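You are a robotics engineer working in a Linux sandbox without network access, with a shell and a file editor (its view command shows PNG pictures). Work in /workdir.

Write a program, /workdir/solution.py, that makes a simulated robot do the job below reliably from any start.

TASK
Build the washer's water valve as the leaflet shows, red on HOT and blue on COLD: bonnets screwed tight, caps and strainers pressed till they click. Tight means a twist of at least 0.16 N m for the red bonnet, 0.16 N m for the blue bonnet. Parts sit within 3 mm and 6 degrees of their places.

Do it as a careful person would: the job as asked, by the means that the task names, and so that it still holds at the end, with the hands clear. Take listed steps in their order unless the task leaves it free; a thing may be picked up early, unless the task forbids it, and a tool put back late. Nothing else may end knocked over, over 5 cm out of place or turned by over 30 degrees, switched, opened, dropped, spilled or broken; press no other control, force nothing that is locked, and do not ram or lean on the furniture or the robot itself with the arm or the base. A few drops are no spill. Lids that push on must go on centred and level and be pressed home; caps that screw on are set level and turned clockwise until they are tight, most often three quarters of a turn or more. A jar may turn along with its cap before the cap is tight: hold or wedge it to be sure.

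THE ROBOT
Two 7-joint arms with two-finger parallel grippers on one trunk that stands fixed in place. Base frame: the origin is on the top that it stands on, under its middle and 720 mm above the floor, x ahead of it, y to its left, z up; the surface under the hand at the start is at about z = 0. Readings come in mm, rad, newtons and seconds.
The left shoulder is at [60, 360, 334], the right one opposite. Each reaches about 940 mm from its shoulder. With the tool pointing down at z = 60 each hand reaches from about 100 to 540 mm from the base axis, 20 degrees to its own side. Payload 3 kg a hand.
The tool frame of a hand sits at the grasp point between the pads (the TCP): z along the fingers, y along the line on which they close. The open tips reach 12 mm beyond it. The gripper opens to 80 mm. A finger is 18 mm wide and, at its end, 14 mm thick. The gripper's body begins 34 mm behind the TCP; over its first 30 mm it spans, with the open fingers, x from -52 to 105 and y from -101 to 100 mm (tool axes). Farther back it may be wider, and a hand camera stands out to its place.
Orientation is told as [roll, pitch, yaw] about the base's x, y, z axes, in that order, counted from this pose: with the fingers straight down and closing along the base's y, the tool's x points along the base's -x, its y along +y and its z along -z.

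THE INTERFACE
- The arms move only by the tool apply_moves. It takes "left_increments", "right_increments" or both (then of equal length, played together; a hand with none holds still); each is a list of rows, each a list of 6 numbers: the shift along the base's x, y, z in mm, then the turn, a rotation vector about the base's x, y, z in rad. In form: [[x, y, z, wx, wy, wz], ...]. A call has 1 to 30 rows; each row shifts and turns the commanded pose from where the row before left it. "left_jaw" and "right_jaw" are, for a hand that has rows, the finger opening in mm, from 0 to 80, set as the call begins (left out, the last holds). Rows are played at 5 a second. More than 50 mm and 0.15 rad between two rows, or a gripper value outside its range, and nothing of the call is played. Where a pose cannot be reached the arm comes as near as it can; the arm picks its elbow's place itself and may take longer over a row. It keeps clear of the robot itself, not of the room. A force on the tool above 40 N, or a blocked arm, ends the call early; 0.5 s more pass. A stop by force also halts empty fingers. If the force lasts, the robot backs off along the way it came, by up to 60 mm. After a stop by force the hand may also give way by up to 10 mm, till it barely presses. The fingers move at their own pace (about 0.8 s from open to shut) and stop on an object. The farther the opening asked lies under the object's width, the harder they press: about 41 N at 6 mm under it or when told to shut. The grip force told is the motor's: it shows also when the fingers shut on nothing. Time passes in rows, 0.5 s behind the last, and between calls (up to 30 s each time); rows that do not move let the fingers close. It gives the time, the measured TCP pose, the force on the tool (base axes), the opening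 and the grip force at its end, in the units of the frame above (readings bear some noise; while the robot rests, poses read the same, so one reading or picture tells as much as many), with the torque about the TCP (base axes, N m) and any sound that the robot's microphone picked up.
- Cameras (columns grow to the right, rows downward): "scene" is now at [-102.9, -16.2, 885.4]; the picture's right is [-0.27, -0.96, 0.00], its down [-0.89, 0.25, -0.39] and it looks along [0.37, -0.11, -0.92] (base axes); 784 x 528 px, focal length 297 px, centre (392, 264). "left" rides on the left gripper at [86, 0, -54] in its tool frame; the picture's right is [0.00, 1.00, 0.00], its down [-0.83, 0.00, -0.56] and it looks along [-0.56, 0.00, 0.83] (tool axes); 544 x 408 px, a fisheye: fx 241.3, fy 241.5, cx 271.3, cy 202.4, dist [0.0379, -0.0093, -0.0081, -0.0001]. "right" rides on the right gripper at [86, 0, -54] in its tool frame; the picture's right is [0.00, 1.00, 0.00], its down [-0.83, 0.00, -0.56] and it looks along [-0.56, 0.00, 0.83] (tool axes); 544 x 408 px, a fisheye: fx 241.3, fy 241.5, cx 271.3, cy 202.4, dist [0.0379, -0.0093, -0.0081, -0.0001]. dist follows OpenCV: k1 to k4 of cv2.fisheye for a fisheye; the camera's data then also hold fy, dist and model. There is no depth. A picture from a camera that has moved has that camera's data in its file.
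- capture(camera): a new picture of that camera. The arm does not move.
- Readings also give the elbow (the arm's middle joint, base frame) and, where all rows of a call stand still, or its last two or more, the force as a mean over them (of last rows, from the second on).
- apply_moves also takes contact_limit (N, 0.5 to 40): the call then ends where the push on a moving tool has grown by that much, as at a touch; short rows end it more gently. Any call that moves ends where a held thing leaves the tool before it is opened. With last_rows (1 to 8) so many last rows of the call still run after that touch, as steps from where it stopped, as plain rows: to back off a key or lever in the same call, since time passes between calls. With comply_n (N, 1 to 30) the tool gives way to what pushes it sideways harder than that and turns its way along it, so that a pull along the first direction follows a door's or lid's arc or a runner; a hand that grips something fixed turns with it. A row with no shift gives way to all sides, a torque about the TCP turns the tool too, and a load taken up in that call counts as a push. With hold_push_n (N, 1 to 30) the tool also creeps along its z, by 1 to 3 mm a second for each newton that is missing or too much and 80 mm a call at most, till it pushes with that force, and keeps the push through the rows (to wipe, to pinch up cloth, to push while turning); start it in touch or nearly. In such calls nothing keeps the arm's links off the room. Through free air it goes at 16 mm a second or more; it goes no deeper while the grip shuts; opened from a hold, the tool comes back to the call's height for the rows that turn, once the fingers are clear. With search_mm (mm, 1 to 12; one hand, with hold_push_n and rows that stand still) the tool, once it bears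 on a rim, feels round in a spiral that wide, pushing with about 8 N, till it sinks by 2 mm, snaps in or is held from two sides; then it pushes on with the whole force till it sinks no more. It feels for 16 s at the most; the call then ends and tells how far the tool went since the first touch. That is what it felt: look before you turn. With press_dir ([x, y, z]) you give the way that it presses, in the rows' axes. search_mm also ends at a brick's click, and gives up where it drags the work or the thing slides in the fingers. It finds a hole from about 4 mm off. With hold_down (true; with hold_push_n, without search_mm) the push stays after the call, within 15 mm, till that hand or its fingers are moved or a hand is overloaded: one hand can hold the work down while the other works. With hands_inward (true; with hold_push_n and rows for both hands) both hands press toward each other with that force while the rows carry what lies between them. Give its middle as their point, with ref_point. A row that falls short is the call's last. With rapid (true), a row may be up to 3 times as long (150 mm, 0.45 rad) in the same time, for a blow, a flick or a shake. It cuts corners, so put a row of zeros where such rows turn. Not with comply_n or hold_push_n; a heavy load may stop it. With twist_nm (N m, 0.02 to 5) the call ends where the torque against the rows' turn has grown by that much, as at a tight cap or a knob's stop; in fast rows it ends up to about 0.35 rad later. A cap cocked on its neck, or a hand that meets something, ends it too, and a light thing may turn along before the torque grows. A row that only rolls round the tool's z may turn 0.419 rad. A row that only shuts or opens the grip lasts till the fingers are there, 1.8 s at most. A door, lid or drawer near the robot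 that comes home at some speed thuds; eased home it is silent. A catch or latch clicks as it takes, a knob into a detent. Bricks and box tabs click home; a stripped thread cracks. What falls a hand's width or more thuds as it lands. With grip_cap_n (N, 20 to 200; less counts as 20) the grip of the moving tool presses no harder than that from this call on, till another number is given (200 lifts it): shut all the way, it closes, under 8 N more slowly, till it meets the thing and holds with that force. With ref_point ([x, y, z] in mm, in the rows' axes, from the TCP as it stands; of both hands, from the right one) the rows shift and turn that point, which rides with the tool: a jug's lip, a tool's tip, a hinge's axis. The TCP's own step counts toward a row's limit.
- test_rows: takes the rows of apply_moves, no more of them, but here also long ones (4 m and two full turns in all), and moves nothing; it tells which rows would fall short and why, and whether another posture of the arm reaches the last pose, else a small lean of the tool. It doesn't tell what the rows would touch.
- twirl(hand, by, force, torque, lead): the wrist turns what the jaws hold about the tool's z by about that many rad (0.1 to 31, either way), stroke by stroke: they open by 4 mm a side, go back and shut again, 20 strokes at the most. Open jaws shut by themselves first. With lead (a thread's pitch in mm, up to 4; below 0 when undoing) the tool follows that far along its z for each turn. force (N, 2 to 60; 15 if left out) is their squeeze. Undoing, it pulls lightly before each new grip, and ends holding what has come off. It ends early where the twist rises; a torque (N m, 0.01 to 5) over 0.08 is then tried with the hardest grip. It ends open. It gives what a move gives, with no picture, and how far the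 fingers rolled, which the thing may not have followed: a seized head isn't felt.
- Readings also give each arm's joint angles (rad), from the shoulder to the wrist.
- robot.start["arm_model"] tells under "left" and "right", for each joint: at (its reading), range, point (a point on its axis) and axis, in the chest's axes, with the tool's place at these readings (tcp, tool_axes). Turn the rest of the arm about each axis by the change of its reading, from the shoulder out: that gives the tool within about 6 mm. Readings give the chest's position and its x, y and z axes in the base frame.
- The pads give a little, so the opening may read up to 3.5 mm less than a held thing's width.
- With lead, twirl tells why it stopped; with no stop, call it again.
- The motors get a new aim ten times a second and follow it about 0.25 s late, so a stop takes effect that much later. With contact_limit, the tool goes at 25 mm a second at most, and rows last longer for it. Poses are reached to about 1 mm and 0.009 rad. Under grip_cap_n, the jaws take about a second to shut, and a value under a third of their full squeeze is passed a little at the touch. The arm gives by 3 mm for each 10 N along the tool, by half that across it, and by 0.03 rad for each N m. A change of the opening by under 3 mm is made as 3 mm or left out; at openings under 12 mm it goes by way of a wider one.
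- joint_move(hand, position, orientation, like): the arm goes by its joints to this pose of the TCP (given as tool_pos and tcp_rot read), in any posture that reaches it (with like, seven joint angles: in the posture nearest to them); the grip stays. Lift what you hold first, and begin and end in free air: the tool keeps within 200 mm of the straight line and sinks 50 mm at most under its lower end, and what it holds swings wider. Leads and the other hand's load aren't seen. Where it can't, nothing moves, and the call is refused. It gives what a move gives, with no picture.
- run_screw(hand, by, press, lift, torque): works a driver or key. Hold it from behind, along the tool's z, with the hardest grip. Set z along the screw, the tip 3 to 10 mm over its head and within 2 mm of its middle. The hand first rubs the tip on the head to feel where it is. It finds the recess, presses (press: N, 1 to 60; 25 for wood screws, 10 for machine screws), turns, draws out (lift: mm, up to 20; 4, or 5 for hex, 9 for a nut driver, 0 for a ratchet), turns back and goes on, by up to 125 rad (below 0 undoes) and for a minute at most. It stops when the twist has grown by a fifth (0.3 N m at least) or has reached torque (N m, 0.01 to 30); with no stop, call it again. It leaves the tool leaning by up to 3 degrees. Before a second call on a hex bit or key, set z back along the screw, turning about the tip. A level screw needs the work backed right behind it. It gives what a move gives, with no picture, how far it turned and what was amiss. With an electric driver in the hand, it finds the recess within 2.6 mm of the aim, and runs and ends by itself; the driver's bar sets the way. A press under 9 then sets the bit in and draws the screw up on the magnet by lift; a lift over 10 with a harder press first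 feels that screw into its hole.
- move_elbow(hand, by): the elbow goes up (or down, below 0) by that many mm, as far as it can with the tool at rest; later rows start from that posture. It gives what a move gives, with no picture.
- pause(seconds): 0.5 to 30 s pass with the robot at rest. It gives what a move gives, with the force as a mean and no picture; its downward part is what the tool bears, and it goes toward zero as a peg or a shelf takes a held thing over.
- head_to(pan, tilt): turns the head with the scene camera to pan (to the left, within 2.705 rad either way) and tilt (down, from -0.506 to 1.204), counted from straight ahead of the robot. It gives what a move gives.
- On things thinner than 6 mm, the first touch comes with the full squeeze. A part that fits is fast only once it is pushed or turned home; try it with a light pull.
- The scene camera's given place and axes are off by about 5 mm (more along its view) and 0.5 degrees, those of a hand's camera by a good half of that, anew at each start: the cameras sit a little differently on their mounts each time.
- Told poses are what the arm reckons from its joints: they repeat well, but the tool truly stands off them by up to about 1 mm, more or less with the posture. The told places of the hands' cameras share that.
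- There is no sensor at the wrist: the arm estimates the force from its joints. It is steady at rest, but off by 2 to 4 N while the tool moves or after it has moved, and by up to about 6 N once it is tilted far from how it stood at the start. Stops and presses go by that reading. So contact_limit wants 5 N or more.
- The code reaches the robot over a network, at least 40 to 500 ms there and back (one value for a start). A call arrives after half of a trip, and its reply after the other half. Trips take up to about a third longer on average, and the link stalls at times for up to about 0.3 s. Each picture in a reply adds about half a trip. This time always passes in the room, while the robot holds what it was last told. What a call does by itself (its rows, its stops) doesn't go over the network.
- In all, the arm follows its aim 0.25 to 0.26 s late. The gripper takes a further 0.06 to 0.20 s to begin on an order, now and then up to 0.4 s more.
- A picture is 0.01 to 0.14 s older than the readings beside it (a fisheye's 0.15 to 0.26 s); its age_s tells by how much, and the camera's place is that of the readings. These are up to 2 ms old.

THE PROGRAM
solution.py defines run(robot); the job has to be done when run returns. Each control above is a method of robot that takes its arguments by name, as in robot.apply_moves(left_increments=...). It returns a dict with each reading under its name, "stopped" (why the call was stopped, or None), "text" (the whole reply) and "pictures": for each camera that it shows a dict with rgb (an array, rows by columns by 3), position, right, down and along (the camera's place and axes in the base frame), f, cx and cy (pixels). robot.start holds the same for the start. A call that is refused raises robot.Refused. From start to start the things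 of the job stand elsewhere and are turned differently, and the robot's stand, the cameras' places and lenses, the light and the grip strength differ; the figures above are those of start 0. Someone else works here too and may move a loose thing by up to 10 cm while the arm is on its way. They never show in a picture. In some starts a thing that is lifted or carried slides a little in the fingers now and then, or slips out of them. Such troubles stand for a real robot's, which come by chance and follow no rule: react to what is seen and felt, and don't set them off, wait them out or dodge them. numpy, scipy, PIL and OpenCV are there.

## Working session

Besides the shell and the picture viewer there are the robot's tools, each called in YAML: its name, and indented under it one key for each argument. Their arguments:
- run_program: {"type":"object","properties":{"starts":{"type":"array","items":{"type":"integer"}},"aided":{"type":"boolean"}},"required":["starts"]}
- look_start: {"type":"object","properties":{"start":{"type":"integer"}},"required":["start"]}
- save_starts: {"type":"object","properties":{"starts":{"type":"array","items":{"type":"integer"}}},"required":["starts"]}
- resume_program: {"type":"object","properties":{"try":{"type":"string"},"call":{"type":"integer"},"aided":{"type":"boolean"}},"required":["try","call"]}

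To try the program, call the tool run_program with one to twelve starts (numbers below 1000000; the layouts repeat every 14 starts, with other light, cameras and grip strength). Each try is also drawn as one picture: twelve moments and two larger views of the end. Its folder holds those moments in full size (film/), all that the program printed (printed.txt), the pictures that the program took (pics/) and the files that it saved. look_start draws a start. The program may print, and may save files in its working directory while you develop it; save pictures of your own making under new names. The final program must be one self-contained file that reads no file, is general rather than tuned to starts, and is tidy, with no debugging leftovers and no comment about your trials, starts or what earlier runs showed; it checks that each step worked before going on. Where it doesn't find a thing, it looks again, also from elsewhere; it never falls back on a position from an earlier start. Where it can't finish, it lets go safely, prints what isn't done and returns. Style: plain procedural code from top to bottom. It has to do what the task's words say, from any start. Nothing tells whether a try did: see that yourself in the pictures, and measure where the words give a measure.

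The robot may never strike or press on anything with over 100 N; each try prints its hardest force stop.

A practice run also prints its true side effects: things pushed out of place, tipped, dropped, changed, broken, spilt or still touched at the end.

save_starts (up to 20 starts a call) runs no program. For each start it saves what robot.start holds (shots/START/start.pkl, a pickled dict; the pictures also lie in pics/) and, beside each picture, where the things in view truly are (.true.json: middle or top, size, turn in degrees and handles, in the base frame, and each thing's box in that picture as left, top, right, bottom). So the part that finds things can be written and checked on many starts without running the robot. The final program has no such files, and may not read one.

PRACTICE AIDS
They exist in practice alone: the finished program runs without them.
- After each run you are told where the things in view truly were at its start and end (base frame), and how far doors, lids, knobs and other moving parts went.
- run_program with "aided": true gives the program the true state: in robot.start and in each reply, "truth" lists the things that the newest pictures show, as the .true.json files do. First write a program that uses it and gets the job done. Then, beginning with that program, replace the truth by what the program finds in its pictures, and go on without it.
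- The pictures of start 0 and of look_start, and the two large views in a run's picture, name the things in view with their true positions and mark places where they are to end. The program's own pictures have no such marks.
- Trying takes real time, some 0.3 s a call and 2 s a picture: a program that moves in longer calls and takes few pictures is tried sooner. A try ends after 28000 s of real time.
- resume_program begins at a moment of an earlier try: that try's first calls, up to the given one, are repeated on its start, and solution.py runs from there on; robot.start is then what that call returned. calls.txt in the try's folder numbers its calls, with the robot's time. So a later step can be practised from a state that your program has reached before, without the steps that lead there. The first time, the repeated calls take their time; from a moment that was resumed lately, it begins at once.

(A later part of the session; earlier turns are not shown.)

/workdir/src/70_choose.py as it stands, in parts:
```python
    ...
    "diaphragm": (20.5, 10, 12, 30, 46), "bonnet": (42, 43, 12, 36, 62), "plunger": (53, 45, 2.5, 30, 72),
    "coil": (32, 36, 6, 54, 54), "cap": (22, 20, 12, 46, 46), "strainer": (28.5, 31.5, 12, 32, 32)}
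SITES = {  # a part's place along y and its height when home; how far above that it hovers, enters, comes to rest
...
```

View /workdir/a.png

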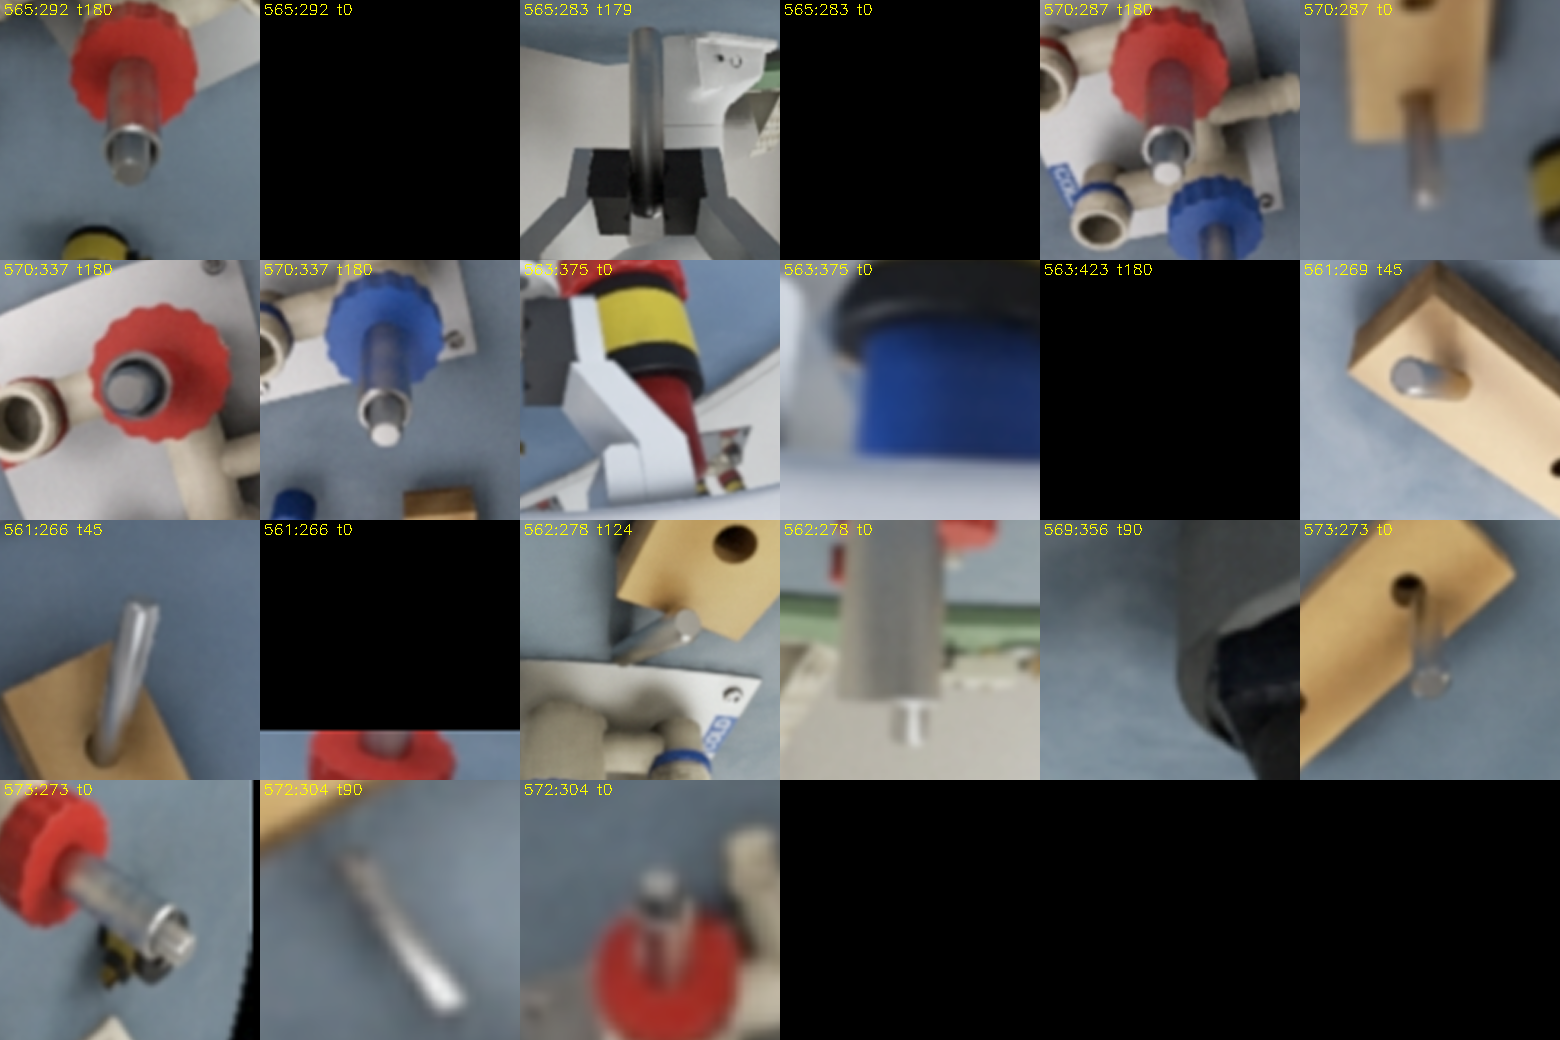

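```bash
cd /workdir; for s in 562 563 565 569 570 572 573; do echo == $s; awk '/install coil red/{p=1} p' runs/018_start$s/log.txt | grep -v 'RECOVER\|REFUSED\|on site None\|  valve\|SEARCH\|picked w\|lower\|apply_moves\|was put' | sed 's/moved.*share/share/; s/ yaw [-0-9.]* est/ est/' | cut -c1-120 | uniq -f2 | awk '/fit_part/{skip=1} /install|PRINT/{skip=0} !skip' | head -42; done
```

```text
== 562
[335  875s] install coil red
[335  875s]   pick coil right [198.6 387.   34.8] lean 0.80 tilt 0.00
[340  884s]     fit coil share 0.90 true-est [0.2 0.3 0. ] tilt 0 est yaw -104 tilt 0
[340  884s]     fit coil share 0.91 true-est [0.2 0.3 0. ] tilt 0 est yaw -104 tilt 0
[350  905s] DROPPED coil 0.34
[351  906s] PRINT the coil slipped out of the fingers; trying again
[359  921s]     fit coil share 0.26 true-est [-152.7  118.9  -77.4] tilt 90 est yaw -12 tilt 0
[359  921s]   pick coil right [539.3 282.8  32. ] lean -0.00 tilt 0.00
[362  927s]     fit coil share 0.79 true-est [ 0.5 -0.5 -0. ] tilt 0 est yaw 4 tilt 0
[362  927s]     fit coil share 0.89 true-est [ 0.6 -0.5 -0. ] tilt 0 est yaw -162 tilt 0
[362  927s]     fit coil share 0.85 true-est [ 0.6 -0.6 -0.1] tilt 0 est yaw -163 tilt 0
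[378  961s] install coil blue
[378  961s] PRINT no hand can get at the coil; trying again
[384  975s]     fit coil share 0.31 true-est [ 55.8  56.9 -21.2] tilt 0 est yaw 22 tilt 0
[384  975s] PRINT no hand can get at the coil; trying again
[390  989s]     fit coil share 0.32 true-est [ 56.   56.5 -21.3] tilt 0 est yaw 38 tilt 0
[390  989s] PRINT no hand can get at the coil; trying again
[396 1003s]     fit coil share 0.29 true-est [ 56.   56.6 -20.8] tilt 0 est yaw 22 tilt 0
[396 1003s] PRINT no hand can get at the coil; trying again
[402 1017s]     fit coil share 0.33 true-est [ 55.9  56.6 -21. ] tilt 0 est yaw 38 tilt 0
[402 1017s] PRINT no hand can get at the coil; trying again
[408 1030s]     fit coil share 0.31 true-est [ 55.9  56.5 -21.1] tilt 0 est yaw 38 tilt 0
[408 1030s] PRINT no hand can get at the coil; trying again
[414 1045s]     fit coil share 0.31 true-est [ 56.   56.5 -21.1] tilt 0 est yaw 38 tilt 0
[414 1045s] PRINT no hand can get at the coil; trying again
[420 1058s]     fit coil share 0.31 true-est [ 55.8  56.8 -20.7] tilt 0 est yaw 34 tilt 0
[420 1058s] PRINT no hand can get at the coil; trying again
[426 1070s]     fit coil share 0.31 true-est [ 55.7  56.9 -21. ] tilt 0 est yaw 34 tilt 0
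[426 1070s] PRINT no hand can get at the coil; trying again
[432 1085s]     fit coil share 0.28 true-est [ 56.1  56.5 -21. ] tilt 0 est yaw 18 tilt 0
[432 1085s] PRINT no hand can get at the coil; trying again
[432 1085s] FAILED ('coil', 'blue') the coil could not be fitted
[432 1085s] install red cap red
[432 1085s]   pick red cap left [624.  438.4  22. ] lean -0.00 tilt 0.00
[438 1101s]     fit red cap share 0.81 true-est [ 0.8 -0.6 -0.1] tilt 0 est yaw 0 tilt 0
[438 1101s]     fit red cap share 0.85 true-est [ 0.8 -0.7 -0.1] tilt 0 est yaw -0 tilt 0
[448 1122s] DROPPED red cap 0.44
[449 1124s] PRINT the red cap slipped out of the fingers; trying again
[458 1140s]   pick red cap left [684.4 456.3  22. ] lean -0.00 tilt 0.00
[465 1156s]     fit red cap share 0.65 true-est [-0.3 -2.1 -0.1] tilt 180 est yaw 0 tilt 0
[465 1156s]     fit red cap share 0.65 true-est [-0.3 -2.2 -0.1] tilt 180 est yaw -0 tilt 0
[465 1156s]     fit red cap share 0.70 true-est [ 0.5 -0.8  0.3] tilt 180 est yaw -130 tilt 90
== 563
[806 1979s] install coil red
[806 1979s]   pick coil left [182.9   7.3  32. ] lean -0.00 tilt 0.00
[810 1985s]     fit coil share 0.89 true-est [ 0.9 -1.1  0. ] tilt 0 est yaw 176 tilt 0
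[810 1985s]     fit coil share 0.88 true-est [ 1.  -1.1  0. ] tilt 0 est yaw 176 tilt 0
[820 2003s] DROPPED coil 0.48
[821 2004s] PRINT the coil slipped out of the fingers; trying again
[828 2015s]     fit coil share 0.35 true-est [-135.6  210.6  -80.7] tilt 90 est yaw 117 tilt 0
[828 2015s]   pick coil left [105.8  46.   26.8] lean 0.80 tilt 1.57
[832 2024s]     fit coil share 0.86 true-est [ 8.3  2.  -2.9] tilt 90 est yaw -26 tilt 90
[832 2024s]     fit coil share 0.91 true-est [ 8.2  2.  -2.9] tilt 90 est yaw -25 tilt 90
[832 2024s]     fit coil share 0.91 true-est [ 8.3  2.  -2.9] tilt 90 est yaw -26 tilt 90
[837 2036s]   put left 1.57
[840 2040s]     fit coil share 0.86 true-est [ 7.   4.7 -3.7] tilt 90 est yaw -11 tilt 89
[847 2051s]   pick coil left [232.1 -24.7  26.6] lean -0.40 tilt 1.57
[852 2066s]     fit coil share 0.92 true-est [ 7.1  3.9 -3.1] tilt 90 est yaw -10 tilt 90
[852 2066s]     fit coil share 0.91 true-est [ 6.9  4.  -3.2] tilt 90 est yaw -10 tilt 90
[852 2066s]     fit coil share 0.32 true-est [ 6.3  4.1 -2. ] tilt 90 est yaw 79 tilt 0
[852 2066s]     fit coil share 0.92 true-est [ 7.1  3.9 -3.1] tilt 90 est yaw -10 tilt 90
[857 2078s]   put left 0.07
[861 2089s]     fit coil share 0.93 true-est [0.9 0.5 1.3] tilt 4 est yaw -92 tilt 1
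[868 2099s]   pick coil left [251.1  15.   32. ] lean -0.00 tilt 0.00
[871 2104s]     fit coil share 0.85 true-est [ 1.  -0.9 -0. ] tilt 0 est yaw -96 tilt 0
[887 2134s] install coil blue
[887 2134s]   pick coil right [ 634.  -420.7   32. ] lean -0.00 tilt 0.00
[894 2150s]     fit coil share 0.94 true-est [ 1.3 -1.6  0.1] tilt 0 est yaw -167 tilt 0
[894 2150s]     fit coil share 0.95 true-est [ 1.3 -1.7  0.1] tilt 0 est yaw -178 tilt 0
[894 2150s]     fit coil share 0.94 true-est [ 1.3 -1.7  0.1] tilt 0 est yaw -178 tilt 0
[904 2168s] DROPPED coil 0.32
[905 2169s] PRINT the coil slipped out of the fingers; trying again
[915 2184s]     fit coil share 0.25 true-est [-54.8  55.5 -20.8] tilt 0 est yaw 153 tilt 0
[915 2184s]   pick coil right [ 547.2 -418.1   26.6] lean -0.40 tilt 1.57
[923 2200s]     fit coil share 0.93 true-est [ 3.7  6.5 -3. ] tilt 90 est yaw 28 tilt 90
[923 2200s]     fit coil share 0.93 true-est [ 3.5  6.4 -3. ] tilt 90 est yaw 28 tilt 90
[923 2200s]     fit coil share 0.29 true-est [ 3.2  6.2 -2. ] tilt 90 est yaw 116 tilt 0
[923 2200s]     fit coil share 0.92 true-est [ 3.7  6.4 -3. ] tilt 90 est yaw 28 tilt 90
[928 2214s]   put right 0.07
[934 2222s]     fit coil share 0.92 true-est [ 0.7 -0.8 -0.4] tilt 4 est yaw -17 tilt 2
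[941 2234s]   pick coil left [ 365.9 -373.4   32. ] lean -0.00 tilt 0.00
[949 2250s]     fit coil share 0.86 true-est [ 1.2 -0.5  0. ] tilt 0 est yaw -36 tilt 0
[949 2250s]     fit coil share 0.85 true-est [ 1.2 -0.5  0. ] tilt 0 est yaw -37 tilt 0
[966 2283s] install red cap red
[966 2283s]   pick red cap left [ 153.6 -138.7   22. ] lean -0.00 tilt 0.00
== 565
[343  813s] install coil red
[343  813s]   pick coil left [252.8 -36.7  32. ] lean -0.00 tilt 0.00
[347  818s]     fit coil share 0.90 true-est [-0.8  0.2 -0. ] tilt 0 est yaw 112 tilt 0
[347  818s]     fit coil share 0.91 true-est [-0.8  0.2 -0. ] tilt 0 est yaw 112 tilt 0
[357  836s] DROPPED coil 0.46
[358  837s] PRINT the coil slipped out of the fingers; trying again
[364  846s]     fit coil share 0.33 true-est [ 61.3  96.9 -78.5] tilt 0 est yaw 162 tilt 0
[364  846s]   pick coil left [ 428.1 -176.6   32. ] lean -0.00 tilt 0.00
[368  851s]     fit coil share 0.93 true-est [-0.4  1.1 -0. ] tilt 0 est yaw 107 tilt 0
[385  884s] install coil blue
[385  884s]   pick coil left [326.3 -76.2  32. ] lean -0.00 tilt 0.00
[388  889s]     fit coil share 0.90 true-est [ 0.6  1.1 -0. ] tilt 0 est yaw -175 tilt 0
[388  889s]     fit coil share 0.88 true-est [0.6 1.1 0. ] tilt 0 est yaw -175 tilt 0
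[388  889s]     fit coil share 0.95 true-est [0.6 1.2 0. ] tilt 0 est yaw 114 tilt 0
[398  907s] DROPPED coil 0.46
[399  907s] PRINT the coil slipped out of the fingers; trying again
[405  916s]     fit coil share 0.25 true-est [-56.1  58.4 -21.2] tilt 0 est yaw 154 tilt 0
[405  916s]   pick coil left [333.1 -47.1  32. ] lean -0.00 tilt 0.00
[408  923s]     fit coil share 0.88 true-est [-0.3  1.  -0. ] tilt 0 est yaw 124 tilt 0
[408  923s]     fit coil share 0.32 true-est [-22.9 -11.8  -1. ] tilt 0 est yaw 31 tilt 90
[408  923s]     fit coil share 0.87 true-est [-0.3  1.   0. ] tilt 0 est yaw 124 tilt 0
[425  954s] install red cap red
[425  954s]   pick red cap left [ 334.5 -116.8   22. ] lean -0.00 tilt 0.00
[428  958s]     fit red cap share 0.84 true-est [ 0.1  0.9 -0.1] tilt 0 est yaw -0 tilt 0
[438  974s] DROPPED red cap 0.29
[439  975s] PRINT the red cap slipped out of the fingers; trying again
[445  982s]   pick red cap left [361.  -42.3  14.5] lean -0.00 tilt 1.57
[450  991s]     fit red cap share 0.55 true-est [ 0.1 -0.5 -0.1] tilt 89 est yaw 0 tilt 0
[450  991s]     fit red cap share 0.37 true-est [1.9 1.9 0.3] tilt 89 est yaw -26 tilt 90
[450  991s]     fit red cap share 0.56 true-est [ 0.  -0.5 -0.1] tilt 89 est yaw 0 tilt 0
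[450  991s]     fit red cap share 0.41 true-est [0.6 2.6 0.3] tilt 89 est yaw -34 tilt 90
[450  991s]   NOT AS PLANNED w 79.9
[450  991s]   pick red cap left [365.9 -32.5  23.9] lean -0.25 tilt 0.00
[454  997s]     fit red cap share 0.60 true-est [-0.2 -0.6 -0.1] tilt 89 est yaw 0 tilt 0
[454  997s]     fit red cap share 0.38 true-est [0.9 2.6 0.3] tilt 89 est yaw 147 tilt 90
[454  997s]     fit red cap share 0.62 true-est [-0.2 -0.6 -0.1] tilt 89 est yaw 0 tilt 0
[454  997s]     fit red cap share 0.64 true-est [-0.1 -0.4 -0.2] tilt 89 est yaw 0 tilt 0
[459 1007s]   put left 0.00
[462 1010s]     fit red cap share 0.47 true-est [-1.1  0.2 -0.8] tilt 89 est yaw -75 tilt 0
[469 1022s]   pick red cap left [ 420.2 -153.9   22. ] lean -0.00 tilt 0.00
[472 1027s]     fit red cap share 0.53 true-est [-1.8  1.6 -0. ] tilt 89 est yaw -0 tilt 0
[472 1027s]     fit red cap share 0.94 true-est [-1.8  1.3  0.3] tilt 89 est yaw -15 tilt 90
== 569
[571 1364s] install coil red
[571 1364s]   pick coil right [202.8 284.2  33.9] lean -0.25 tilt 0.00
[574 1369s]     fit coil share 0.87 true-est [-0.2 -0.4 -0. ] tilt 0 est yaw -61 tilt 0
[574 1369s]     fit coil share 0.86 true-est [-0.2 -0.3 -0.1] tilt 0 est yaw -61 tilt 0
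[584 1389s] DROPPED coil 0.46
[585 1390s] PRINT the coil slipped out of the fingers; trying again
[591 1399s]     fit coil share 0.34 true-est [108.2  59.6 -79. ] tilt 0 est yaw 76 tilt 0
[591 1399s]   pick coil right [432.3 289.5  32. ] lean -0.00 tilt 0.00
[596 1408s]     fit coil share 0.86 true-est [-1.2 -1.  -0. ] tilt 0 est yaw 117 tilt 0
[596 1408s]     fit coil share 0.86 true-est [-1.1 -0.9 -0. ] tilt 0 est yaw 117 tilt 0
[613 1443s] install coil blue
[613 1443s] PRINT no hand can get at the coil; trying again
[619 1455s]     fit coil share 0.28 true-est [ 57.1  55.9 -20.9] tilt 0 est yaw 46 tilt 0
[619 1455s]   pick coil right [150.5 235.8  33.9] lean -0.25 tilt 0.00
[622 1460s]     fit coil share 0.95 true-est [ 0.2 -1.   0. ] tilt 0 est yaw -75 tilt 0
[622 1460s]     fit coil share 0.94 true-est [ 0.2 -1.   0. ] tilt 0 est yaw -76 tilt 0
[622 1460s]     fit coil share 0.42 true-est [-0.4  0.1 -1. ] tilt 0 est yaw 44 tilt 90
[622 1460s]     fit coil share 0.89 true-est [ 0.4 -1.   0.1] tilt 0 est yaw 55 tilt 0
[622 1460s]   NOT AS PLANNED w 79.6
[622 1460s] PRINT no hand can get at the coil; trying again
[628 1471s]     fit coil share 0.22 true-est [ 56.8  55.7 -21.1] tilt 0 est yaw 22 tilt 0
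[628 1471s] PRINT no hand can get at the coil; trying again
[634 1482s]     fit coil share 0.18 true-est [ 56.8  55.5 -21.3] tilt 0 est yaw 22 tilt 0
[634 1482s] PRINT no hand can get at the coil; trying again
[640 1493s]     fit coil share 0.22 true-est [ 56.1  55.7 -21.1] tilt 0 est yaw 26 tilt 0
[640 1493s] PRINT no hand can get at the coil; trying again
[646 1505s]     fit coil share 0.19 true-est [ 56.4  56.1 -20.5] tilt 0 est yaw 18 tilt 0
[646 1505s] PRINT no hand can get at the coil; trying again
[652 1517s]     fit coil share 0.22 true-est [ 56.   55.9 -21.1] tilt 0 est yaw 26 tilt 0
[652 1517s] PRINT no hand can get at the coil; trying again
[658 1530s]     fit coil share 0.24 true-est [ 56.1  55.8 -21. ] tilt 0 est yaw 26 tilt 0
[658 1530s] PRINT no hand can get at the coil; trying again
[664 1541s]     fit coil share 0.29 true-est [ 56.7  55.3 -21.4] tilt 0 est yaw 38 tilt 0
[664 1541s] PRINT no hand can get at the coil; trying again
[670 1552s]     fit coil share 0.21 true-est [ 56.2  55.7 -20.8] tilt 0 est yaw 18 tilt 0
[670 1552s] PRINT no hand can get at the coil; trying again
[670 1552s] FAILED ('coil', 'blue') the coil could not be fitted
[670 1552s] install red cap red
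[670 1552s]   pick red cap right [379.3 354.5  22. ] lean -0.00 tilt 0.00
[674 1560s]     fit red cap share 0.82 true-est [-0.2 -1.  -0.1] tilt 0 est yaw -0 tilt 0
[674 1560s]     fit red cap share 0.78 true-est [-0.3 -1.  -0.1] tilt 0 est yaw 0 tilt 0
[684 1579s] DROPPED red cap 0.49
== 570
[337  827s] install coil red
[337  827s]   pick coil left [ 448.9 -206.5   32. ] lean -0.00 tilt 0.00
[340  831s]     fit coil share 0.87 true-est [1.3 1.2 0. ] tilt 0 est yaw -89 tilt 0
[340  831s]     fit coil share 0.87 true-est [1.3 1.1 0. ] tilt 0 est yaw -89 tilt 0
[350  851s] DROPPED coil 0.36
[351  852s] PRINT the coil slipped out of the fingers; trying again
[357  861s]     fit coil share 0.30 true-est [331.5 -84.6 -80.5] tilt 90 est yaw 100 tilt 0
[357  861s]   pick coil right [ 605.9 -269.2   26.6] lean -0.40 tilt 1.57
[363  877s]     fit coil share 0.82 true-est [ 9.3  0.9 -3.1] tilt 90 est yaw -34 tilt 90
[363  877s]     fit coil share 0.85 true-est [ 9.3  0.8 -3.1] tilt 90 est yaw -34 tilt 90
[363  877s]     fit coil share 0.83 true-est [ 9.3  0.9 -3.1] tilt 90 est yaw -34 tilt 90
[368  890s]   put right 0.07
[373  898s]     fit coil share 0.90 true-est [-10.8  -6.8  -0.7] tilt 176 est yaw 122 tilt 3
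[380  911s]   pick coil left [ 462.  -242.7   32. ] lean -0.00 tilt 0.00
[386  924s]     fit coil share 0.91 true-est [-11.1  -6.7  -0. ] tilt 180 est yaw 123 tilt 0
[386  924s]     fit coil share 0.91 true-est [-11.   -6.6  -0.1] tilt 180 est yaw 123 tilt 0
[386  924s]     fit coil share 0.91 true-est [-11.   -6.7  -0.1] tilt 180 est yaw 123 tilt 0
[403  958s] install coil blue
[403  958s]   pick coil right [ 567.5 -430.3   32. ] lean -0.00 tilt 0.00
[411  975s]     fit coil share 0.93 true-est [-0.2  0.1 -0. ] tilt 0 est yaw 18 tilt 0
[411  975s]     fit coil share 0.92 true-est [-0.2  0.1 -0. ] tilt 0 est yaw 18 tilt 0
[411  975s]     fit coil share 0.92 true-est [-0.3  0.1  0. ] tilt 0 est yaw 19 tilt 0
[421  996s] DROPPED coil 0.33
[422  996s] PRINT the coil slipped out of the fingers; trying again
[433 1015s]     fit coil share 0.25 true-est [-46.8  66.1 -21.1] tilt 180 est yaw 157 tilt 0
[433 1015s]   pick coil right [ 541.8 -414.9   32. ] lean -0.00 tilt 0.00
[441 1030s]     fit coil share 0.91 true-est [ 0.2 -0.2 -0. ] tilt 0 est yaw 12 tilt 0
[441 1030s]     fit coil share 0.92 true-est [ 0.3 -0.2  0. ] tilt 0 est yaw 12 tilt 0
[441 1030s]     fit coil share 0.93 true-est [ 0.2 -0.2 -0. ] tilt 0 est yaw 12 tilt 0
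[446 1044s]   put right 0.00
[451 1049s]     fit coil share 0.77 true-est [ 0.4 -0.1 -0.9] tilt 0 est yaw 26 tilt 0
[458 1061s]   pick coil left [ 417.  -148.8   32. ] lean -0.00 tilt 0.00
[466 1079s]     fit coil share 0.90 true-est [-0.5  1.4 -0. ] tilt 0 est yaw 27 tilt 0
[466 1079s]     fit coil share 0.91 true-est [-0.4  1.4 -0. ] tilt 0 est yaw 27 tilt 0
[466 1079s]     fit coil share 0.94 true-est [-0.4  1.4 -0. ] tilt 0 est yaw 27 tilt 0
[483 1111s] install red cap red
[483 1111s]   pick red cap left [ 193.9 -328.3   28. ] lean -0.60 tilt 0.00
[488 1120s]     fit red cap share 1.00 true-est [-0.5  0.2 -0. ] tilt 0 est yaw 0 tilt 0
[488 1120s]     fit red cap share 1.00 true-est [-0.5  0.2 -0. ] tilt 0 est yaw -0 tilt 0
[498 1137s] DROPPED red cap 0.40
[499 1138s] PRINT the red cap slipped out of the fingers; trying again
[508 1149s] PRINT no hand can get at the red cap; trying again
== 572
[320  728s] install coil red
[320  728s]   pick coil left [154.2 -16.6  32. ] lean -0.00 tilt 0.00
[324  737s]     fit coil share 0.90 true-est [ 0.9  0.8 -0. ] tilt 0 est yaw -20 tilt 0
[324  737s]     fit coil share 0.89 true-est [ 0.9  0.8 -0. ] tilt 0 est yaw -20 tilt 0
[334  754s] DROPPED coil 0.44
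[335  754s] PRINT the coil slipped out of the fingers; trying again
[341  763s]     fit coil share 0.31 true-est [-178.7   67.1  -78.7] tilt 0 est yaw 128 tilt 0
[341  763s]   pick coil right [ 404.4 -404.9   32. ] lean -0.00 tilt 0.00
[347  774s]     fit coil share 0.84 true-est [0.3 1.2 0. ] tilt 0 est yaw 4 tilt 0
[347  774s]     fit coil share 0.85 true-est [0.4 1.2 0. ] tilt 0 est yaw 2 tilt 0
[347  774s]     fit coil share 0.86 true-est [0.3 1.2 0.1] tilt 0 est yaw 2 tilt 0
[363  808s] install coil blue
[363  808s] PRINT no hand can get at the coil; trying again
[373  828s]     fit coil share 0.32 true-est [  1.9  80.9 -20.8] tilt 0 est yaw -13 tilt 0
[373  828s] PRINT no hand can get at the coil; trying again
[379  838s]     fit coil share 0.30 true-est [  1.6  81.4 -20.9] tilt 0 est yaw -13 tilt 0
[379  838s] PRINT no hand can get at the coil; trying again
[385  847s]     fit coil share 0.33 true-est [  1.4  81.6 -21. ] tilt 0 est yaw -12 tilt 0
[385  847s] PRINT no hand can get at the coil; trying again
[391  856s]     fit coil share 0.32 true-est [  1.5  81.3 -20.6] tilt 0 est yaw -12 tilt 0
[391  856s] PRINT no hand can get at the coil; trying again
[397  866s]     fit coil share 0.31 true-est [  1.8  81.4 -20.9] tilt 0 est yaw -13 tilt 0
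[397  866s] PRINT no hand can get at the coil; trying again
[403  874s]     fit coil share 0.31 true-est [  2.   81.5 -20.9] tilt 0 est yaw -13 tilt 0
[403  874s] PRINT no hand can get at the coil; trying again
[409  882s]     fit coil share 0.31 true-est [  1.3  81.5 -20.9] tilt 0 est yaw -12 tilt 0
[409  882s] PRINT no hand can get at the coil; trying again
[415  891s]     fit coil share 0.31 true-est [  1.6  81.5 -21. ] tilt 0 est yaw -13 tilt 0
[415  891s] PRINT no hand can get at the coil; trying again
[421  901s]     fit coil share 0.30 true-est [  1.6  80.1 -20.9] tilt 0 est yaw -6 tilt 0
[421  901s] PRINT no hand can get at the coil; trying again
[421  901s] FAILED ('coil', 'blue') the coil could not be fitted
[421  901s] install red cap red
[421  901s]   pick red cap left [ 351.3 -200.2   22. ] lean -0.00 tilt 0.00
[424  904s]     fit red cap share 0.82 true-est [ 1.2  1.1 -0.1] tilt 0 est yaw -0 tilt 0
[424  904s]     fit red cap share 0.85 true-est [ 1.3  1.1 -0.1] tilt 0 est yaw -0 tilt 0
[434  922s] DROPPED red cap 0.35
[435  923s] PRINT the red cap slipped out of the fingers; trying again
[441  932s]   pick red cap left [ 406.3 -177.3   22. ] lean -0.00 tilt 0.00
[444  939s]     fit red cap share 0.64 true-est [ 0.2  1.4 -0.1] tilt 180 est yaw 0 tilt 0
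[444  939s]     fit red cap share 0.70 true-est [0.1 1.4 0.3] tilt 180 est yaw 164 tilt 90
[444  939s]     fit red cap share 0.71 true-est [-0.1  1.5 -0.1] tilt 180 est yaw 0 tilt 0
== 573
[348  904s] install coil red
[348  904s]   pick coil left [ 194.6 -323.2   34.7] lean -0.45 tilt 0.00
[352  913s]     fit coil share 0.89 true-est [ 0.  -0.8 -0. ] tilt 0 est yaw -126 tilt 0
[352  913s]     fit coil share 0.89 true-est [ 0.  -0.8 -0. ] tilt 0 est yaw -125 tilt 0
[362  933s] DROPPED coil 0.49
[363  934s] PRINT the coil slipped out of the fingers; trying again
[371  945s]     fit coil share 0.27 true-est [ 19.  145.6 -79.4] tilt 0 est yaw 113 tilt 0
[371  945s]   pick coil left [286.6 -25.1  32. ] lean -0.00 tilt 0.00
[375  951s]     fit coil share 0.82 true-est [-0.  -0.6 -0. ] tilt 0 est yaw -114 tilt 0
[375  951s]     fit coil share 0.81 true-est [-0.  -0.7 -0.1] tilt 0 est yaw -115 tilt 0
[375  951s]     fit coil share 0.80 true-est [-0.  -0.6 -0. ] tilt 0 est yaw -116 tilt 0
[393  985s] install coil blue
[393  985s]   pick coil left [ 196.2 -306.8   34.8] lean 0.80 tilt 0.00
[401 1002s]     fit coil share 0.91 true-est [-0.6 -0.4  0. ] tilt 0 est yaw -145 tilt 0
[401 1002s]     fit coil share 0.88 true-est [-0.6 -0.4  0. ] tilt 0 est yaw -145 tilt 0
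[401 1002s]     fit coil share 0.91 true-est [-0.6 -0.4  0. ] tilt 0 est yaw -145 tilt 0
[411 1021s] DROPPED coil 0.33
[412 1022s] PRINT the coil slipped out of the fingers; trying again
[424 1039s]     fit coil share 0.24 true-est [-56.1  55.9 -21.5] tilt 0 est yaw 158 tilt 0
[424 1039s]   pick coil left [ 148.9 -245.9   38. ] lean -0.60 tilt 0.00
[426 1046s] TRAVEL FAILED left [0.73, 0.62, 0.55, 2.06, -1.87, 0.09, 1.45] at [0.72, 0.6, 0.55, 2.05, -1.74, 0.14, 1.3] 
[426 1046s]   NOT AS PLANNED w 79.7
[426 1046s] PRINT no hand can get at the coil; trying again
[433 1058s]     fit coil share 0.20 true-est [-56.4  56.4 -21. ] tilt 0 est yaw -176 tilt 0
[433 1058s]   pick coil left [ 148.6 -249.6   34.7] lean -0.45 tilt 0.00
[436 1063s]     fit coil share 0.92 true-est [-0.4 -0.   0. ] tilt 0 est yaw -147 tilt 0
[436 1063s]     fit coil share 0.94 true-est [-0.3 -0.   0. ] tilt 0 est yaw -146 tilt 0
[436 1063s]     fit coil share 0.48 true-est [ 9.3 23.  -1.1] tilt 0 est yaw -115 tilt 90
[436 1063s]     fit coil share 0.92 true-est [-0.5 -0.1 -0. ] tilt 0 est yaw 144 tilt 0
[436 1063s]   NOT AS PLANNED w 79.7
[436 1063s]   pick coil left [ 148.5 -245.5   38. ] lean -0.60 tilt 0.00
[441 1074s]     fit coil share 0.98 true-est [-0.5 -0.1  0. ] tilt 0 est yaw 144 tilt 0
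[441 1074s]     fit coil share 0.94 true-est [-0.5 -0.   0.1] tilt 0 est yaw -146 tilt 0
[441 1074s]   NOT AS PLANNED w 79.7
[441 1074s]   pick coil left [ 148.9 -250.5   34.7] lean -0.45 tilt 0.00
[444 1082s]     fit coil share 0.96 true-est [-0.7  0.1  0. ] tilt 0 est yaw 161 tilt 0
[444 1082s]     fit coil share 0.42 true-est [ 6.7 24.5 -1.1] tilt 0 est yaw -109 tilt 90
[444 1082s]     fit coil share 0.98 true-est [-0.8  0.2  0.1] tilt 0 est yaw 137 tilt 0
[449 1096s]   put left 0.00
[453 1102s]     fit coil share 0.73 true-est [ 0.3 -0.5 -0.2] tilt 0 est yaw 69 tilt 2
[460 1114s]   pick coil left [ 151.5 -115.9   32. ] lean -0.00 tilt 0.00
[463 1119s]     fit coil share 0.90 true-est [-0.1 -0.8  0.1] tilt 0 est yaw 144 tilt 0
```

```bash
cd /workdir; for s in 562 563 565 569 570 572 573; do echo == $s; awk '/install strainer red/{p=1} p' runs/018_start$s/log.txt | grep  'pick s\|fit s\|PRINT\|put \|DROP\|install\|NOT' | sed 's/moved.*share/share/; s/ yaw [-0-9.]* est/ est/; s/strainer//; s/true-est//' | cut -c1-90 | uniq -f2 | head -24; done
```

```text
== 562
[568 1389s] install  red
[568 1389s]   pick  right [327.8  18.9  28.5] lean -0.00 tilt 0.00
[571 1393s]     fit  share 0.78  [ 1.  -1.2 -0. ] tilt 0 est yaw 0 tilt 0
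[581 1415s] DROPPED  0.48
[582 1416s] PRINT the  slipped out of the fingers; trying again
[590 1430s]   pick  left [484.5 403.1  28.5] lean -0.00 tilt 0.00
[596 1444s]     fit  share 0.82  [ 0.2 -0.8 -0.1] tilt 0 est yaw 0 tilt 0
[596 1444s]     fit  share 0.79  [ 0.1 -0.8 -0.1] tilt 0 est yaw -0 tilt 0
[596 1444s]     fit  share 0.50  [-0.8 -2.8  1.7] tilt 0 est yaw -122 tilt 73
[596 1444s]     fit  share 0.79  [ 0.1 -0.8 -0.1] tilt 0 est yaw -0 tilt 0
[607 1467s]     fit  share 1.00  [ 0.8 -0.8 -0.6] tilt 1 est yaw 60 tilt 0
[613 1480s] install  blue
[618 1488s]   pick  right [343.9 159.8  28.5] lean -0.00 tilt 0.00
[626 1509s]     fit  share 0.82  [ 0.3  0.4 -0.2] tilt 73 est yaw 120 tilt 73
[626 1509s]     fit  share 0.80  [ 0.3  0.4 -0.2] tilt 73 est yaw 120 tilt 73
[626 1509s]     fit  share 0.49  [ 2.4 -0.8 -2. ] tilt 73 est yaw -0 tilt 0
[626 1509s]     fit  share 0.62  [ 1.3 -1.3 -2. ] tilt 73 est yaw -0 tilt 0
[626 1509s]   NOT AS PLANNED w 80.0
[626 1509s] PRINT no hand can get at the ; trying again
[647 1550s]   pick  right [345.4 161.1  30.4] lean -0.25 tilt 0.00
[650 1558s]     fit  share 0.45  [ 1.2  1.8 -2. ] tilt 73 est yaw 0 tilt 0
[650 1558s]     fit  share 0.54  [ 2.6  0.3 -0.2] tilt 73 est yaw -63 tilt 73
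[650 1558s]     fit  share 0.38  [ 1.2  1.8 -2. ] tilt 73 est yaw -0 tilt 0
[650 1558s]     fit  share 0.41  [ 1.2  1.9 -2. ] tilt 73 est yaw -0 tilt 0
== 563
[1097 2541s] install  red
[1097 2541s]   pick  left [ 421.6 -311.4   28.5] lean -0.00 tilt 0.00
[1100 2544s]     fit  share 0.82  [ 0.7  1.1 -0. ] tilt 0 est yaw 0 tilt 0
[1100 2544s]     fit  share 0.83  [ 0.6  1.1 -0. ] tilt 0 est yaw -0 tilt 0
[1110 2563s] DROPPED  0.31
[1111 2564s] PRINT the  slipped out of the fingers; trying again
[1117 2572s]   pick  left [ 137.9 -259.6   34.5] lean -0.60 tilt 0.00
[1122 2580s]     fit  share 0.67  [ 2.   1.7 -0. ] tilt 0 est yaw -0 tilt 0
[1122 2580s]     fit  share 0.57  [ 1.7  0.9 -0.1] tilt 0 est yaw -0 tilt 0
[1122 2580s]     fit  share 0.60  [2.8 3.5 1.8] tilt 0 est yaw 70 tilt 73
[1122 2580s]     fit  share 0.55  [ 1.7  0.7 -0.1] tilt 0 est yaw -0 tilt 0
[1126 2590s] PRINT the hand is stopped on its way down to the ; trying again
[1136 2603s] PRINT no hand can get at the ; trying again
[1142 2612s]   pick  left [ 140.2 -259.7   31.5] lean -0.60 tilt 0.00
[1146 2618s]     fit  share 0.61  [ 1.7  0.4 -0.1] tilt 0 est yaw -0 tilt 0
[1146 2618s]     fit  share 0.73  [ 1.7 -0.2 -0. ] tilt 0 est yaw -0 tilt 0
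[1146 2618s]     fit  share 0.62  [4.1 4.  1.7] tilt 0 est yaw 63 tilt 73
[1146 2618s]     fit  share 0.69  [ 1.8  0.  -0. ] tilt 0 est yaw 0 tilt 0
[1151 2629s]   put left 0.00
[1156 2638s]     fit  share 0.89  [ 0.8 -0.3 -1.2] tilt 1 est yaw -60 tilt 1
[1163 2650s]   was put [ 117.9 -121.8  107.2] cpu 9s
[1163 2650s]   pick  left [ 113.  -121.8   28.5] lean -0.00 tilt 0.00
[1166 2656s]     fit  share 0.83  [ 2.6 -1.4 -0. ] tilt 0 est yaw -0 tilt 0
[1166 2656s]     fit  share 0.80  [ 2.6 -1.4 -0. ] tilt 0 est yaw -0 tilt 0
== 565
[597 1289s] install  red
[597 1289s]   pick  right [ 515.9 -325.8   28.5] lean -0.00 tilt 0.00
[606 1305s]     fit  share 0.84  [-0.5  0.5 -0. ] tilt 0 est yaw -0 tilt 0
[606 1305s]     fit  share 0.82  [-0.5  0.5 -0. ] tilt 0 est yaw 0 tilt 0
[616 1323s] DROPPED  0.44
[617 1324s] PRINT the  slipped out of the fingers; trying again
[625 1338s]   pick  left [ 468.9 -283.8   28.5] lean -0.00 tilt 0.00
[634 1354s]     fit  share 0.69  [ 0.6  0.7 -0. ] tilt 180 est yaw 0 tilt 0
[634 1354s]     fit  share 0.68  [ 0.6  0.7 -0. ] tilt 180 est yaw -0 tilt 0
[634 1354s]     fit  share 0.57  [4.1 5.7 1.7] tilt 180 est yaw 43 tilt 73
[634 1354s]     fit  share 0.68  [ 0.6  0.7 -0. ] tilt 180 est yaw -0 tilt 0
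[639 1366s] PRINT the fingers do not feel the  where it was seen; trying again
[648 1377s]   pick  left [ 92.5 -47.3  31.3] lean 0.80 tilt 0.00
[652 1385s]     fit  share 0.98  [ 0.5  1.2 -0. ] tilt 0 est yaw 0 tilt 0
[652 1385s]     fit  share 0.98  [ 0.5  1.2 -0. ] tilt 0 est yaw -0 tilt 0
[652 1385s]     fit  share 0.50  [-1.4  2.1  1.8] tilt 0 est yaw 156 tilt 73
[652 1385s]     fit  share 0.98  [ 0.5  1.2 -0. ] tilt 0 est yaw -0 tilt 0
[657 1396s]   put left 0.00
[661 1401s]     fit  share 1.00  [-0.3 -0.3  0.3] tilt 0 est yaw 90 tilt 0
[668 1411s]   was put [190.9 -61.5 107.8] cpu 3s
[668 1411s]   pick  left [190.5 -62.3  28.5] lean -0.00 tilt 0.00
[671 1416s]     fit  share 0.84  [-0.5  0.2 -0. ] tilt 0 est yaw 0 tilt 0
[671 1416s]     fit  share 0.83  [-0.4  0.2 -0. ] tilt 0 est yaw -0 tilt 0
[671 1416s]     fit  share 0.62  [-2.5 -0.4  1.7] tilt 0 est yaw -167 tilt 73
== 569
[773 1753s] install  red
[773 1753s]   pick  left [352.5 440.4  28.5] lean -0.00 tilt 0.00
[779 1766s]     fit  share 0.75  [-2.  -0.2 -0. ] tilt 0 est yaw -0 tilt 0
[779 1766s]     fit  share 0.77  [-2.  -0.2 -0. ] tilt 0 est yaw -0 tilt 0
[789 1785s] DROPPED  0.35
[790 1786s] PRINT the  slipped out of the fingers; trying again
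[797 1796s]   pick  right [338.7 -97.8  30.4] lean -0.25 tilt 0.00
[805 1817s]     fit  share 0.79  [-0.8 -0.4 -0. ] tilt 0 est yaw -0 tilt 0
[805 1817s]     fit  share 0.79  [-0.8 -0.4 -0. ] tilt 0 est yaw 0 tilt 0
[805 1817s]     fit  share 0.54  [-2.1 -0.7  1.7] tilt 0 est yaw -162 tilt 73
[805 1817s]     fit  share 0.77  [-0.9 -0.4 -0. ] tilt 0 est yaw 0 tilt 0
[810 1830s]   put right 0.00
[814 1839s]     fit  share 0.78  [-0.9 -1.3 -0.2] tilt 0 est yaw 60 tilt 0
[821 1852s]   was put [317.9 106.4 106.4] cpu 6s
[821 1852s]   pick  right [318.7 106.7  28.5] lean -0.00 tilt 0.00
[824 1857s]     fit  share 0.75  [-0.1 -2.4 -0. ] tilt 0 est yaw 0 tilt 0
[824 1857s]     fit  share 0.74  [-0.1 -2.4 -0. ] tilt 0 est yaw 0 tilt 0
[824 1857s]     fit  share 0.49  [ 0.2 -4.2  1.8] tilt 0 est yaw -78 tilt 73
[824 1857s]     fit  share 0.74  [-0.1 -2.4 -0. ] tilt 0 est yaw 0 tilt 0
[833 1876s]     fit  share 0.89  [-0.2 -1.7  0. ] tilt 0 est yaw 0 tilt 0
[840 1890s] install  blue
[840 1890s]   pick  left [489.6 500.8  20. ] lean -0.40 tilt 1.27
[846 1907s]     fit  share 0.41  [ 3.8  2.2 -0.2] tilt 124 est yaw 82 tilt 73
[846 1907s]     fit  share 0.40  [ 3.8  1.9 -0.3] tilt 124 est yaw 81 tilt 73
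== 570
[577 1246s] install  red
[577 1246s]   pick  left [ 159.2 -220.8   28.5] lean -0.00 tilt 0.00
[580 1250s]     fit  share 0.87  [ 1.1  1.6 -0. ] tilt 0 est yaw -0 tilt 0
[580 1250s]     fit  share 0.85  [ 1.   1.7 -0. ] tilt 0 est yaw -0 tilt 0
[580 1250s]   NOT AS PLANNED w 79.4
[580 1250s]   pick  left [ 149.9 -205.6   28.5] lean -0.00 tilt 0.00
[583 1254s]     fit  share 0.75  [ 1.2  2.1 -0. ] tilt 0 est yaw -0 tilt 0
[583 1254s]     fit  share 0.74  [ 1.2  2.1 -0.1] tilt 0 est yaw 0 tilt 0
[593 1272s] DROPPED  0.40
[594 1273s] PRINT the  slipped out of the fingers; trying again
[600 1280s]   pick  left [  10.9 -173.4   28.5] lean -0.00 tilt 0.00
[605 1290s]     fit  share 0.79  [ 0.6  1.  -0. ] tilt 0 est yaw 0 tilt 0
[605 1290s]     fit  share 0.79  [ 0.5  1.  -0. ] tilt 0 est yaw -0 tilt 0
[605 1290s]     fit  share 0.58  [1.2 2.3 1.8] tilt 0 est yaw 64 tilt 73
[605 1290s]     fit  share 0.77  [ 0.5  0.9 -0. ] tilt 0 est yaw -0 tilt 0
[616 1307s]     fit  share 0.93  [0.9 0.7 0.3] tilt 0 est yaw -30 tilt 0
[623 1321s] install  blue
[623 1321s] PRINT no hand can get at the ; trying again
[702 1428s] PRINT The valve is built.
== 572
[551 1132s] install  red
[551 1132s]   pick  left [  96.9 -156.8   28.5] lean -0.00 tilt 0.00
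[555 1137s]     fit  share 0.85  [ 1.8  1.3 -0. ] tilt 0 est yaw -0 tilt 0
[555 1137s]     fit  share 0.84  [ 1.7  1.3 -0. ] tilt 0 est yaw -0 tilt 0
[565 1155s] DROPPED  0.30
[566 1156s] PRINT the  slipped out of the fingers; trying again
[572 1166s]   pick  left [366.9 198.1  28.5] lean -0.00 tilt 0.00
[576 1171s]     fit  share 0.85  [ 2.  1. -0.] tilt 0 est yaw -0 tilt 0
[576 1171s]     fit  share 0.83  [ 1.9  1.  -0. ] tilt 0 est yaw -0 tilt 0
[576 1171s]     fit  share 0.61  [ 3.7 -0.1  1.7] tilt 0 est yaw -29 tilt 73
[576 1171s]     fit  share 0.83  [ 2.  1. -0.] tilt 0 est yaw 0 tilt 0
[585 1186s]     fit  share 0.85  [ 1.8  0.8 -1. ] tilt 0 est yaw -15 tilt 0
[592 1199s] install  blue
[595 1201s]   pick  left [ 68.2 -79.1  31.2] lean -0.45 tilt 0.00
[598 1206s]     fit  share 0.45  [ 1.2  2.4 -2. ] tilt 73 est yaw -0 tilt 0
[598 1206s]     fit  share 0.61  [ 1.5  0.4 -0.2] tilt 73 est yaw -89 tilt 73
[598 1206s]     fit  share 0.49  [ 1.1  2.3 -2. ] tilt 73 est yaw -0 tilt 0
[598 1206s]   NOT AS PLANNED w 79.9
[598 1206s]   pick  left [ 67.9 -94.2  20. ] lean -0.40 tilt 1.27
[601 1216s]     fit  share 0.83  [ 1.6 -0.1 -0.3] tilt 73 est yaw -105 tilt 73
[601 1216s]     fit  share 0.84  [ 1.6 -0.3 -0.3] tilt 73 est yaw -107 tilt 73
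[601 1216s]     fit  share 0.41  [-0.1  3.6 -2. ] tilt 73 est yaw 0 tilt 0
[601 1216s]     fit  share 0.83  [ 1.5 -0.3 -0.2] tilt 73 est yaw -103 tilt 73
[601 1216s]   NOT AS PLANNED w 79.9
== 573
[627 1494s] install  red
[627 1494s]   pick  right [ 493.5 -417.    28.5] lean -0.00 tilt 0.00
[633 1507s]     fit  share 0.80  [-0.3 -0.4 -0. ] tilt 0 est yaw -0 tilt 0
[633 1507s]     fit  share 0.82  [-0.4 -0.4 -0. ] tilt 0 est yaw -0 tilt 0
[643 1527s] DROPPED  0.48
[644 1528s] PRINT the  slipped out of the fingers; trying again
[655 1550s]   pick  left [97.3 22.4 31.5] lean 0.65 tilt 0.00
[664 1569s]     fit  share 0.98  [-0.5 -0.6 -0. ] tilt 0 est yaw 0 tilt 0
[664 1569s]     fit  share 0.98  [-0.4 -0.6 -0. ] tilt 0 est yaw 0 tilt 0
[664 1569s]     fit  share 0.46  [-2.4 -0.1  1.8] tilt 0 est yaw 169 tilt 73
[664 1569s]     fit  share 0.98  [-0.4 -0.6 -0. ] tilt 0 est yaw 0 tilt 0
[669 1580s]   put left 0.00
[672 1584s]     fit  share 1.00  [-1.2 -1.4 -0.8] tilt 0 est yaw 60 tilt 1
[679 1595s]   was put [197.5 -70.6 107.4] cpu 3s
[679 1595s]   pick  left [197.2 -68.8  28.5] lean -0.00 tilt 0.00
[682 1601s]     fit  share 0.84  [-0.4 -1.2 -0. ] tilt 0 est yaw 0 tilt 0
[682 1601s]     fit  share 0.79  [-0.3 -1.1 -0. ] tilt 0 est yaw -0 tilt 0
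[682 1601s]     fit  share 0.63  [-2.6 -2.1  1.7] tilt 0 est yaw -161 tilt 73
[682 1601s]     fit  share 0.82  [-0.4 -1.2 -0. ] tilt 0 est yaw 0 tilt 0
[691 1620s]     fit  share 0.89  [ 0.5  0.2 -0.5] tilt 0 est yaw -165 tilt 0
[698 1634s] install  blue
[698 1634s]   pick  right [ 511.5 -440.2   28.5] lean -0.00 tilt 0.00
[705 1648s]     fit  share 0.55  [ 0.5 -1.4 -2. ] tilt 73 est yaw 0 tilt 0
[705 1648s]     fit  share 0.49  [ 0.6 -1.7 -2. ] tilt 73 est yaw -0 tilt 0
```

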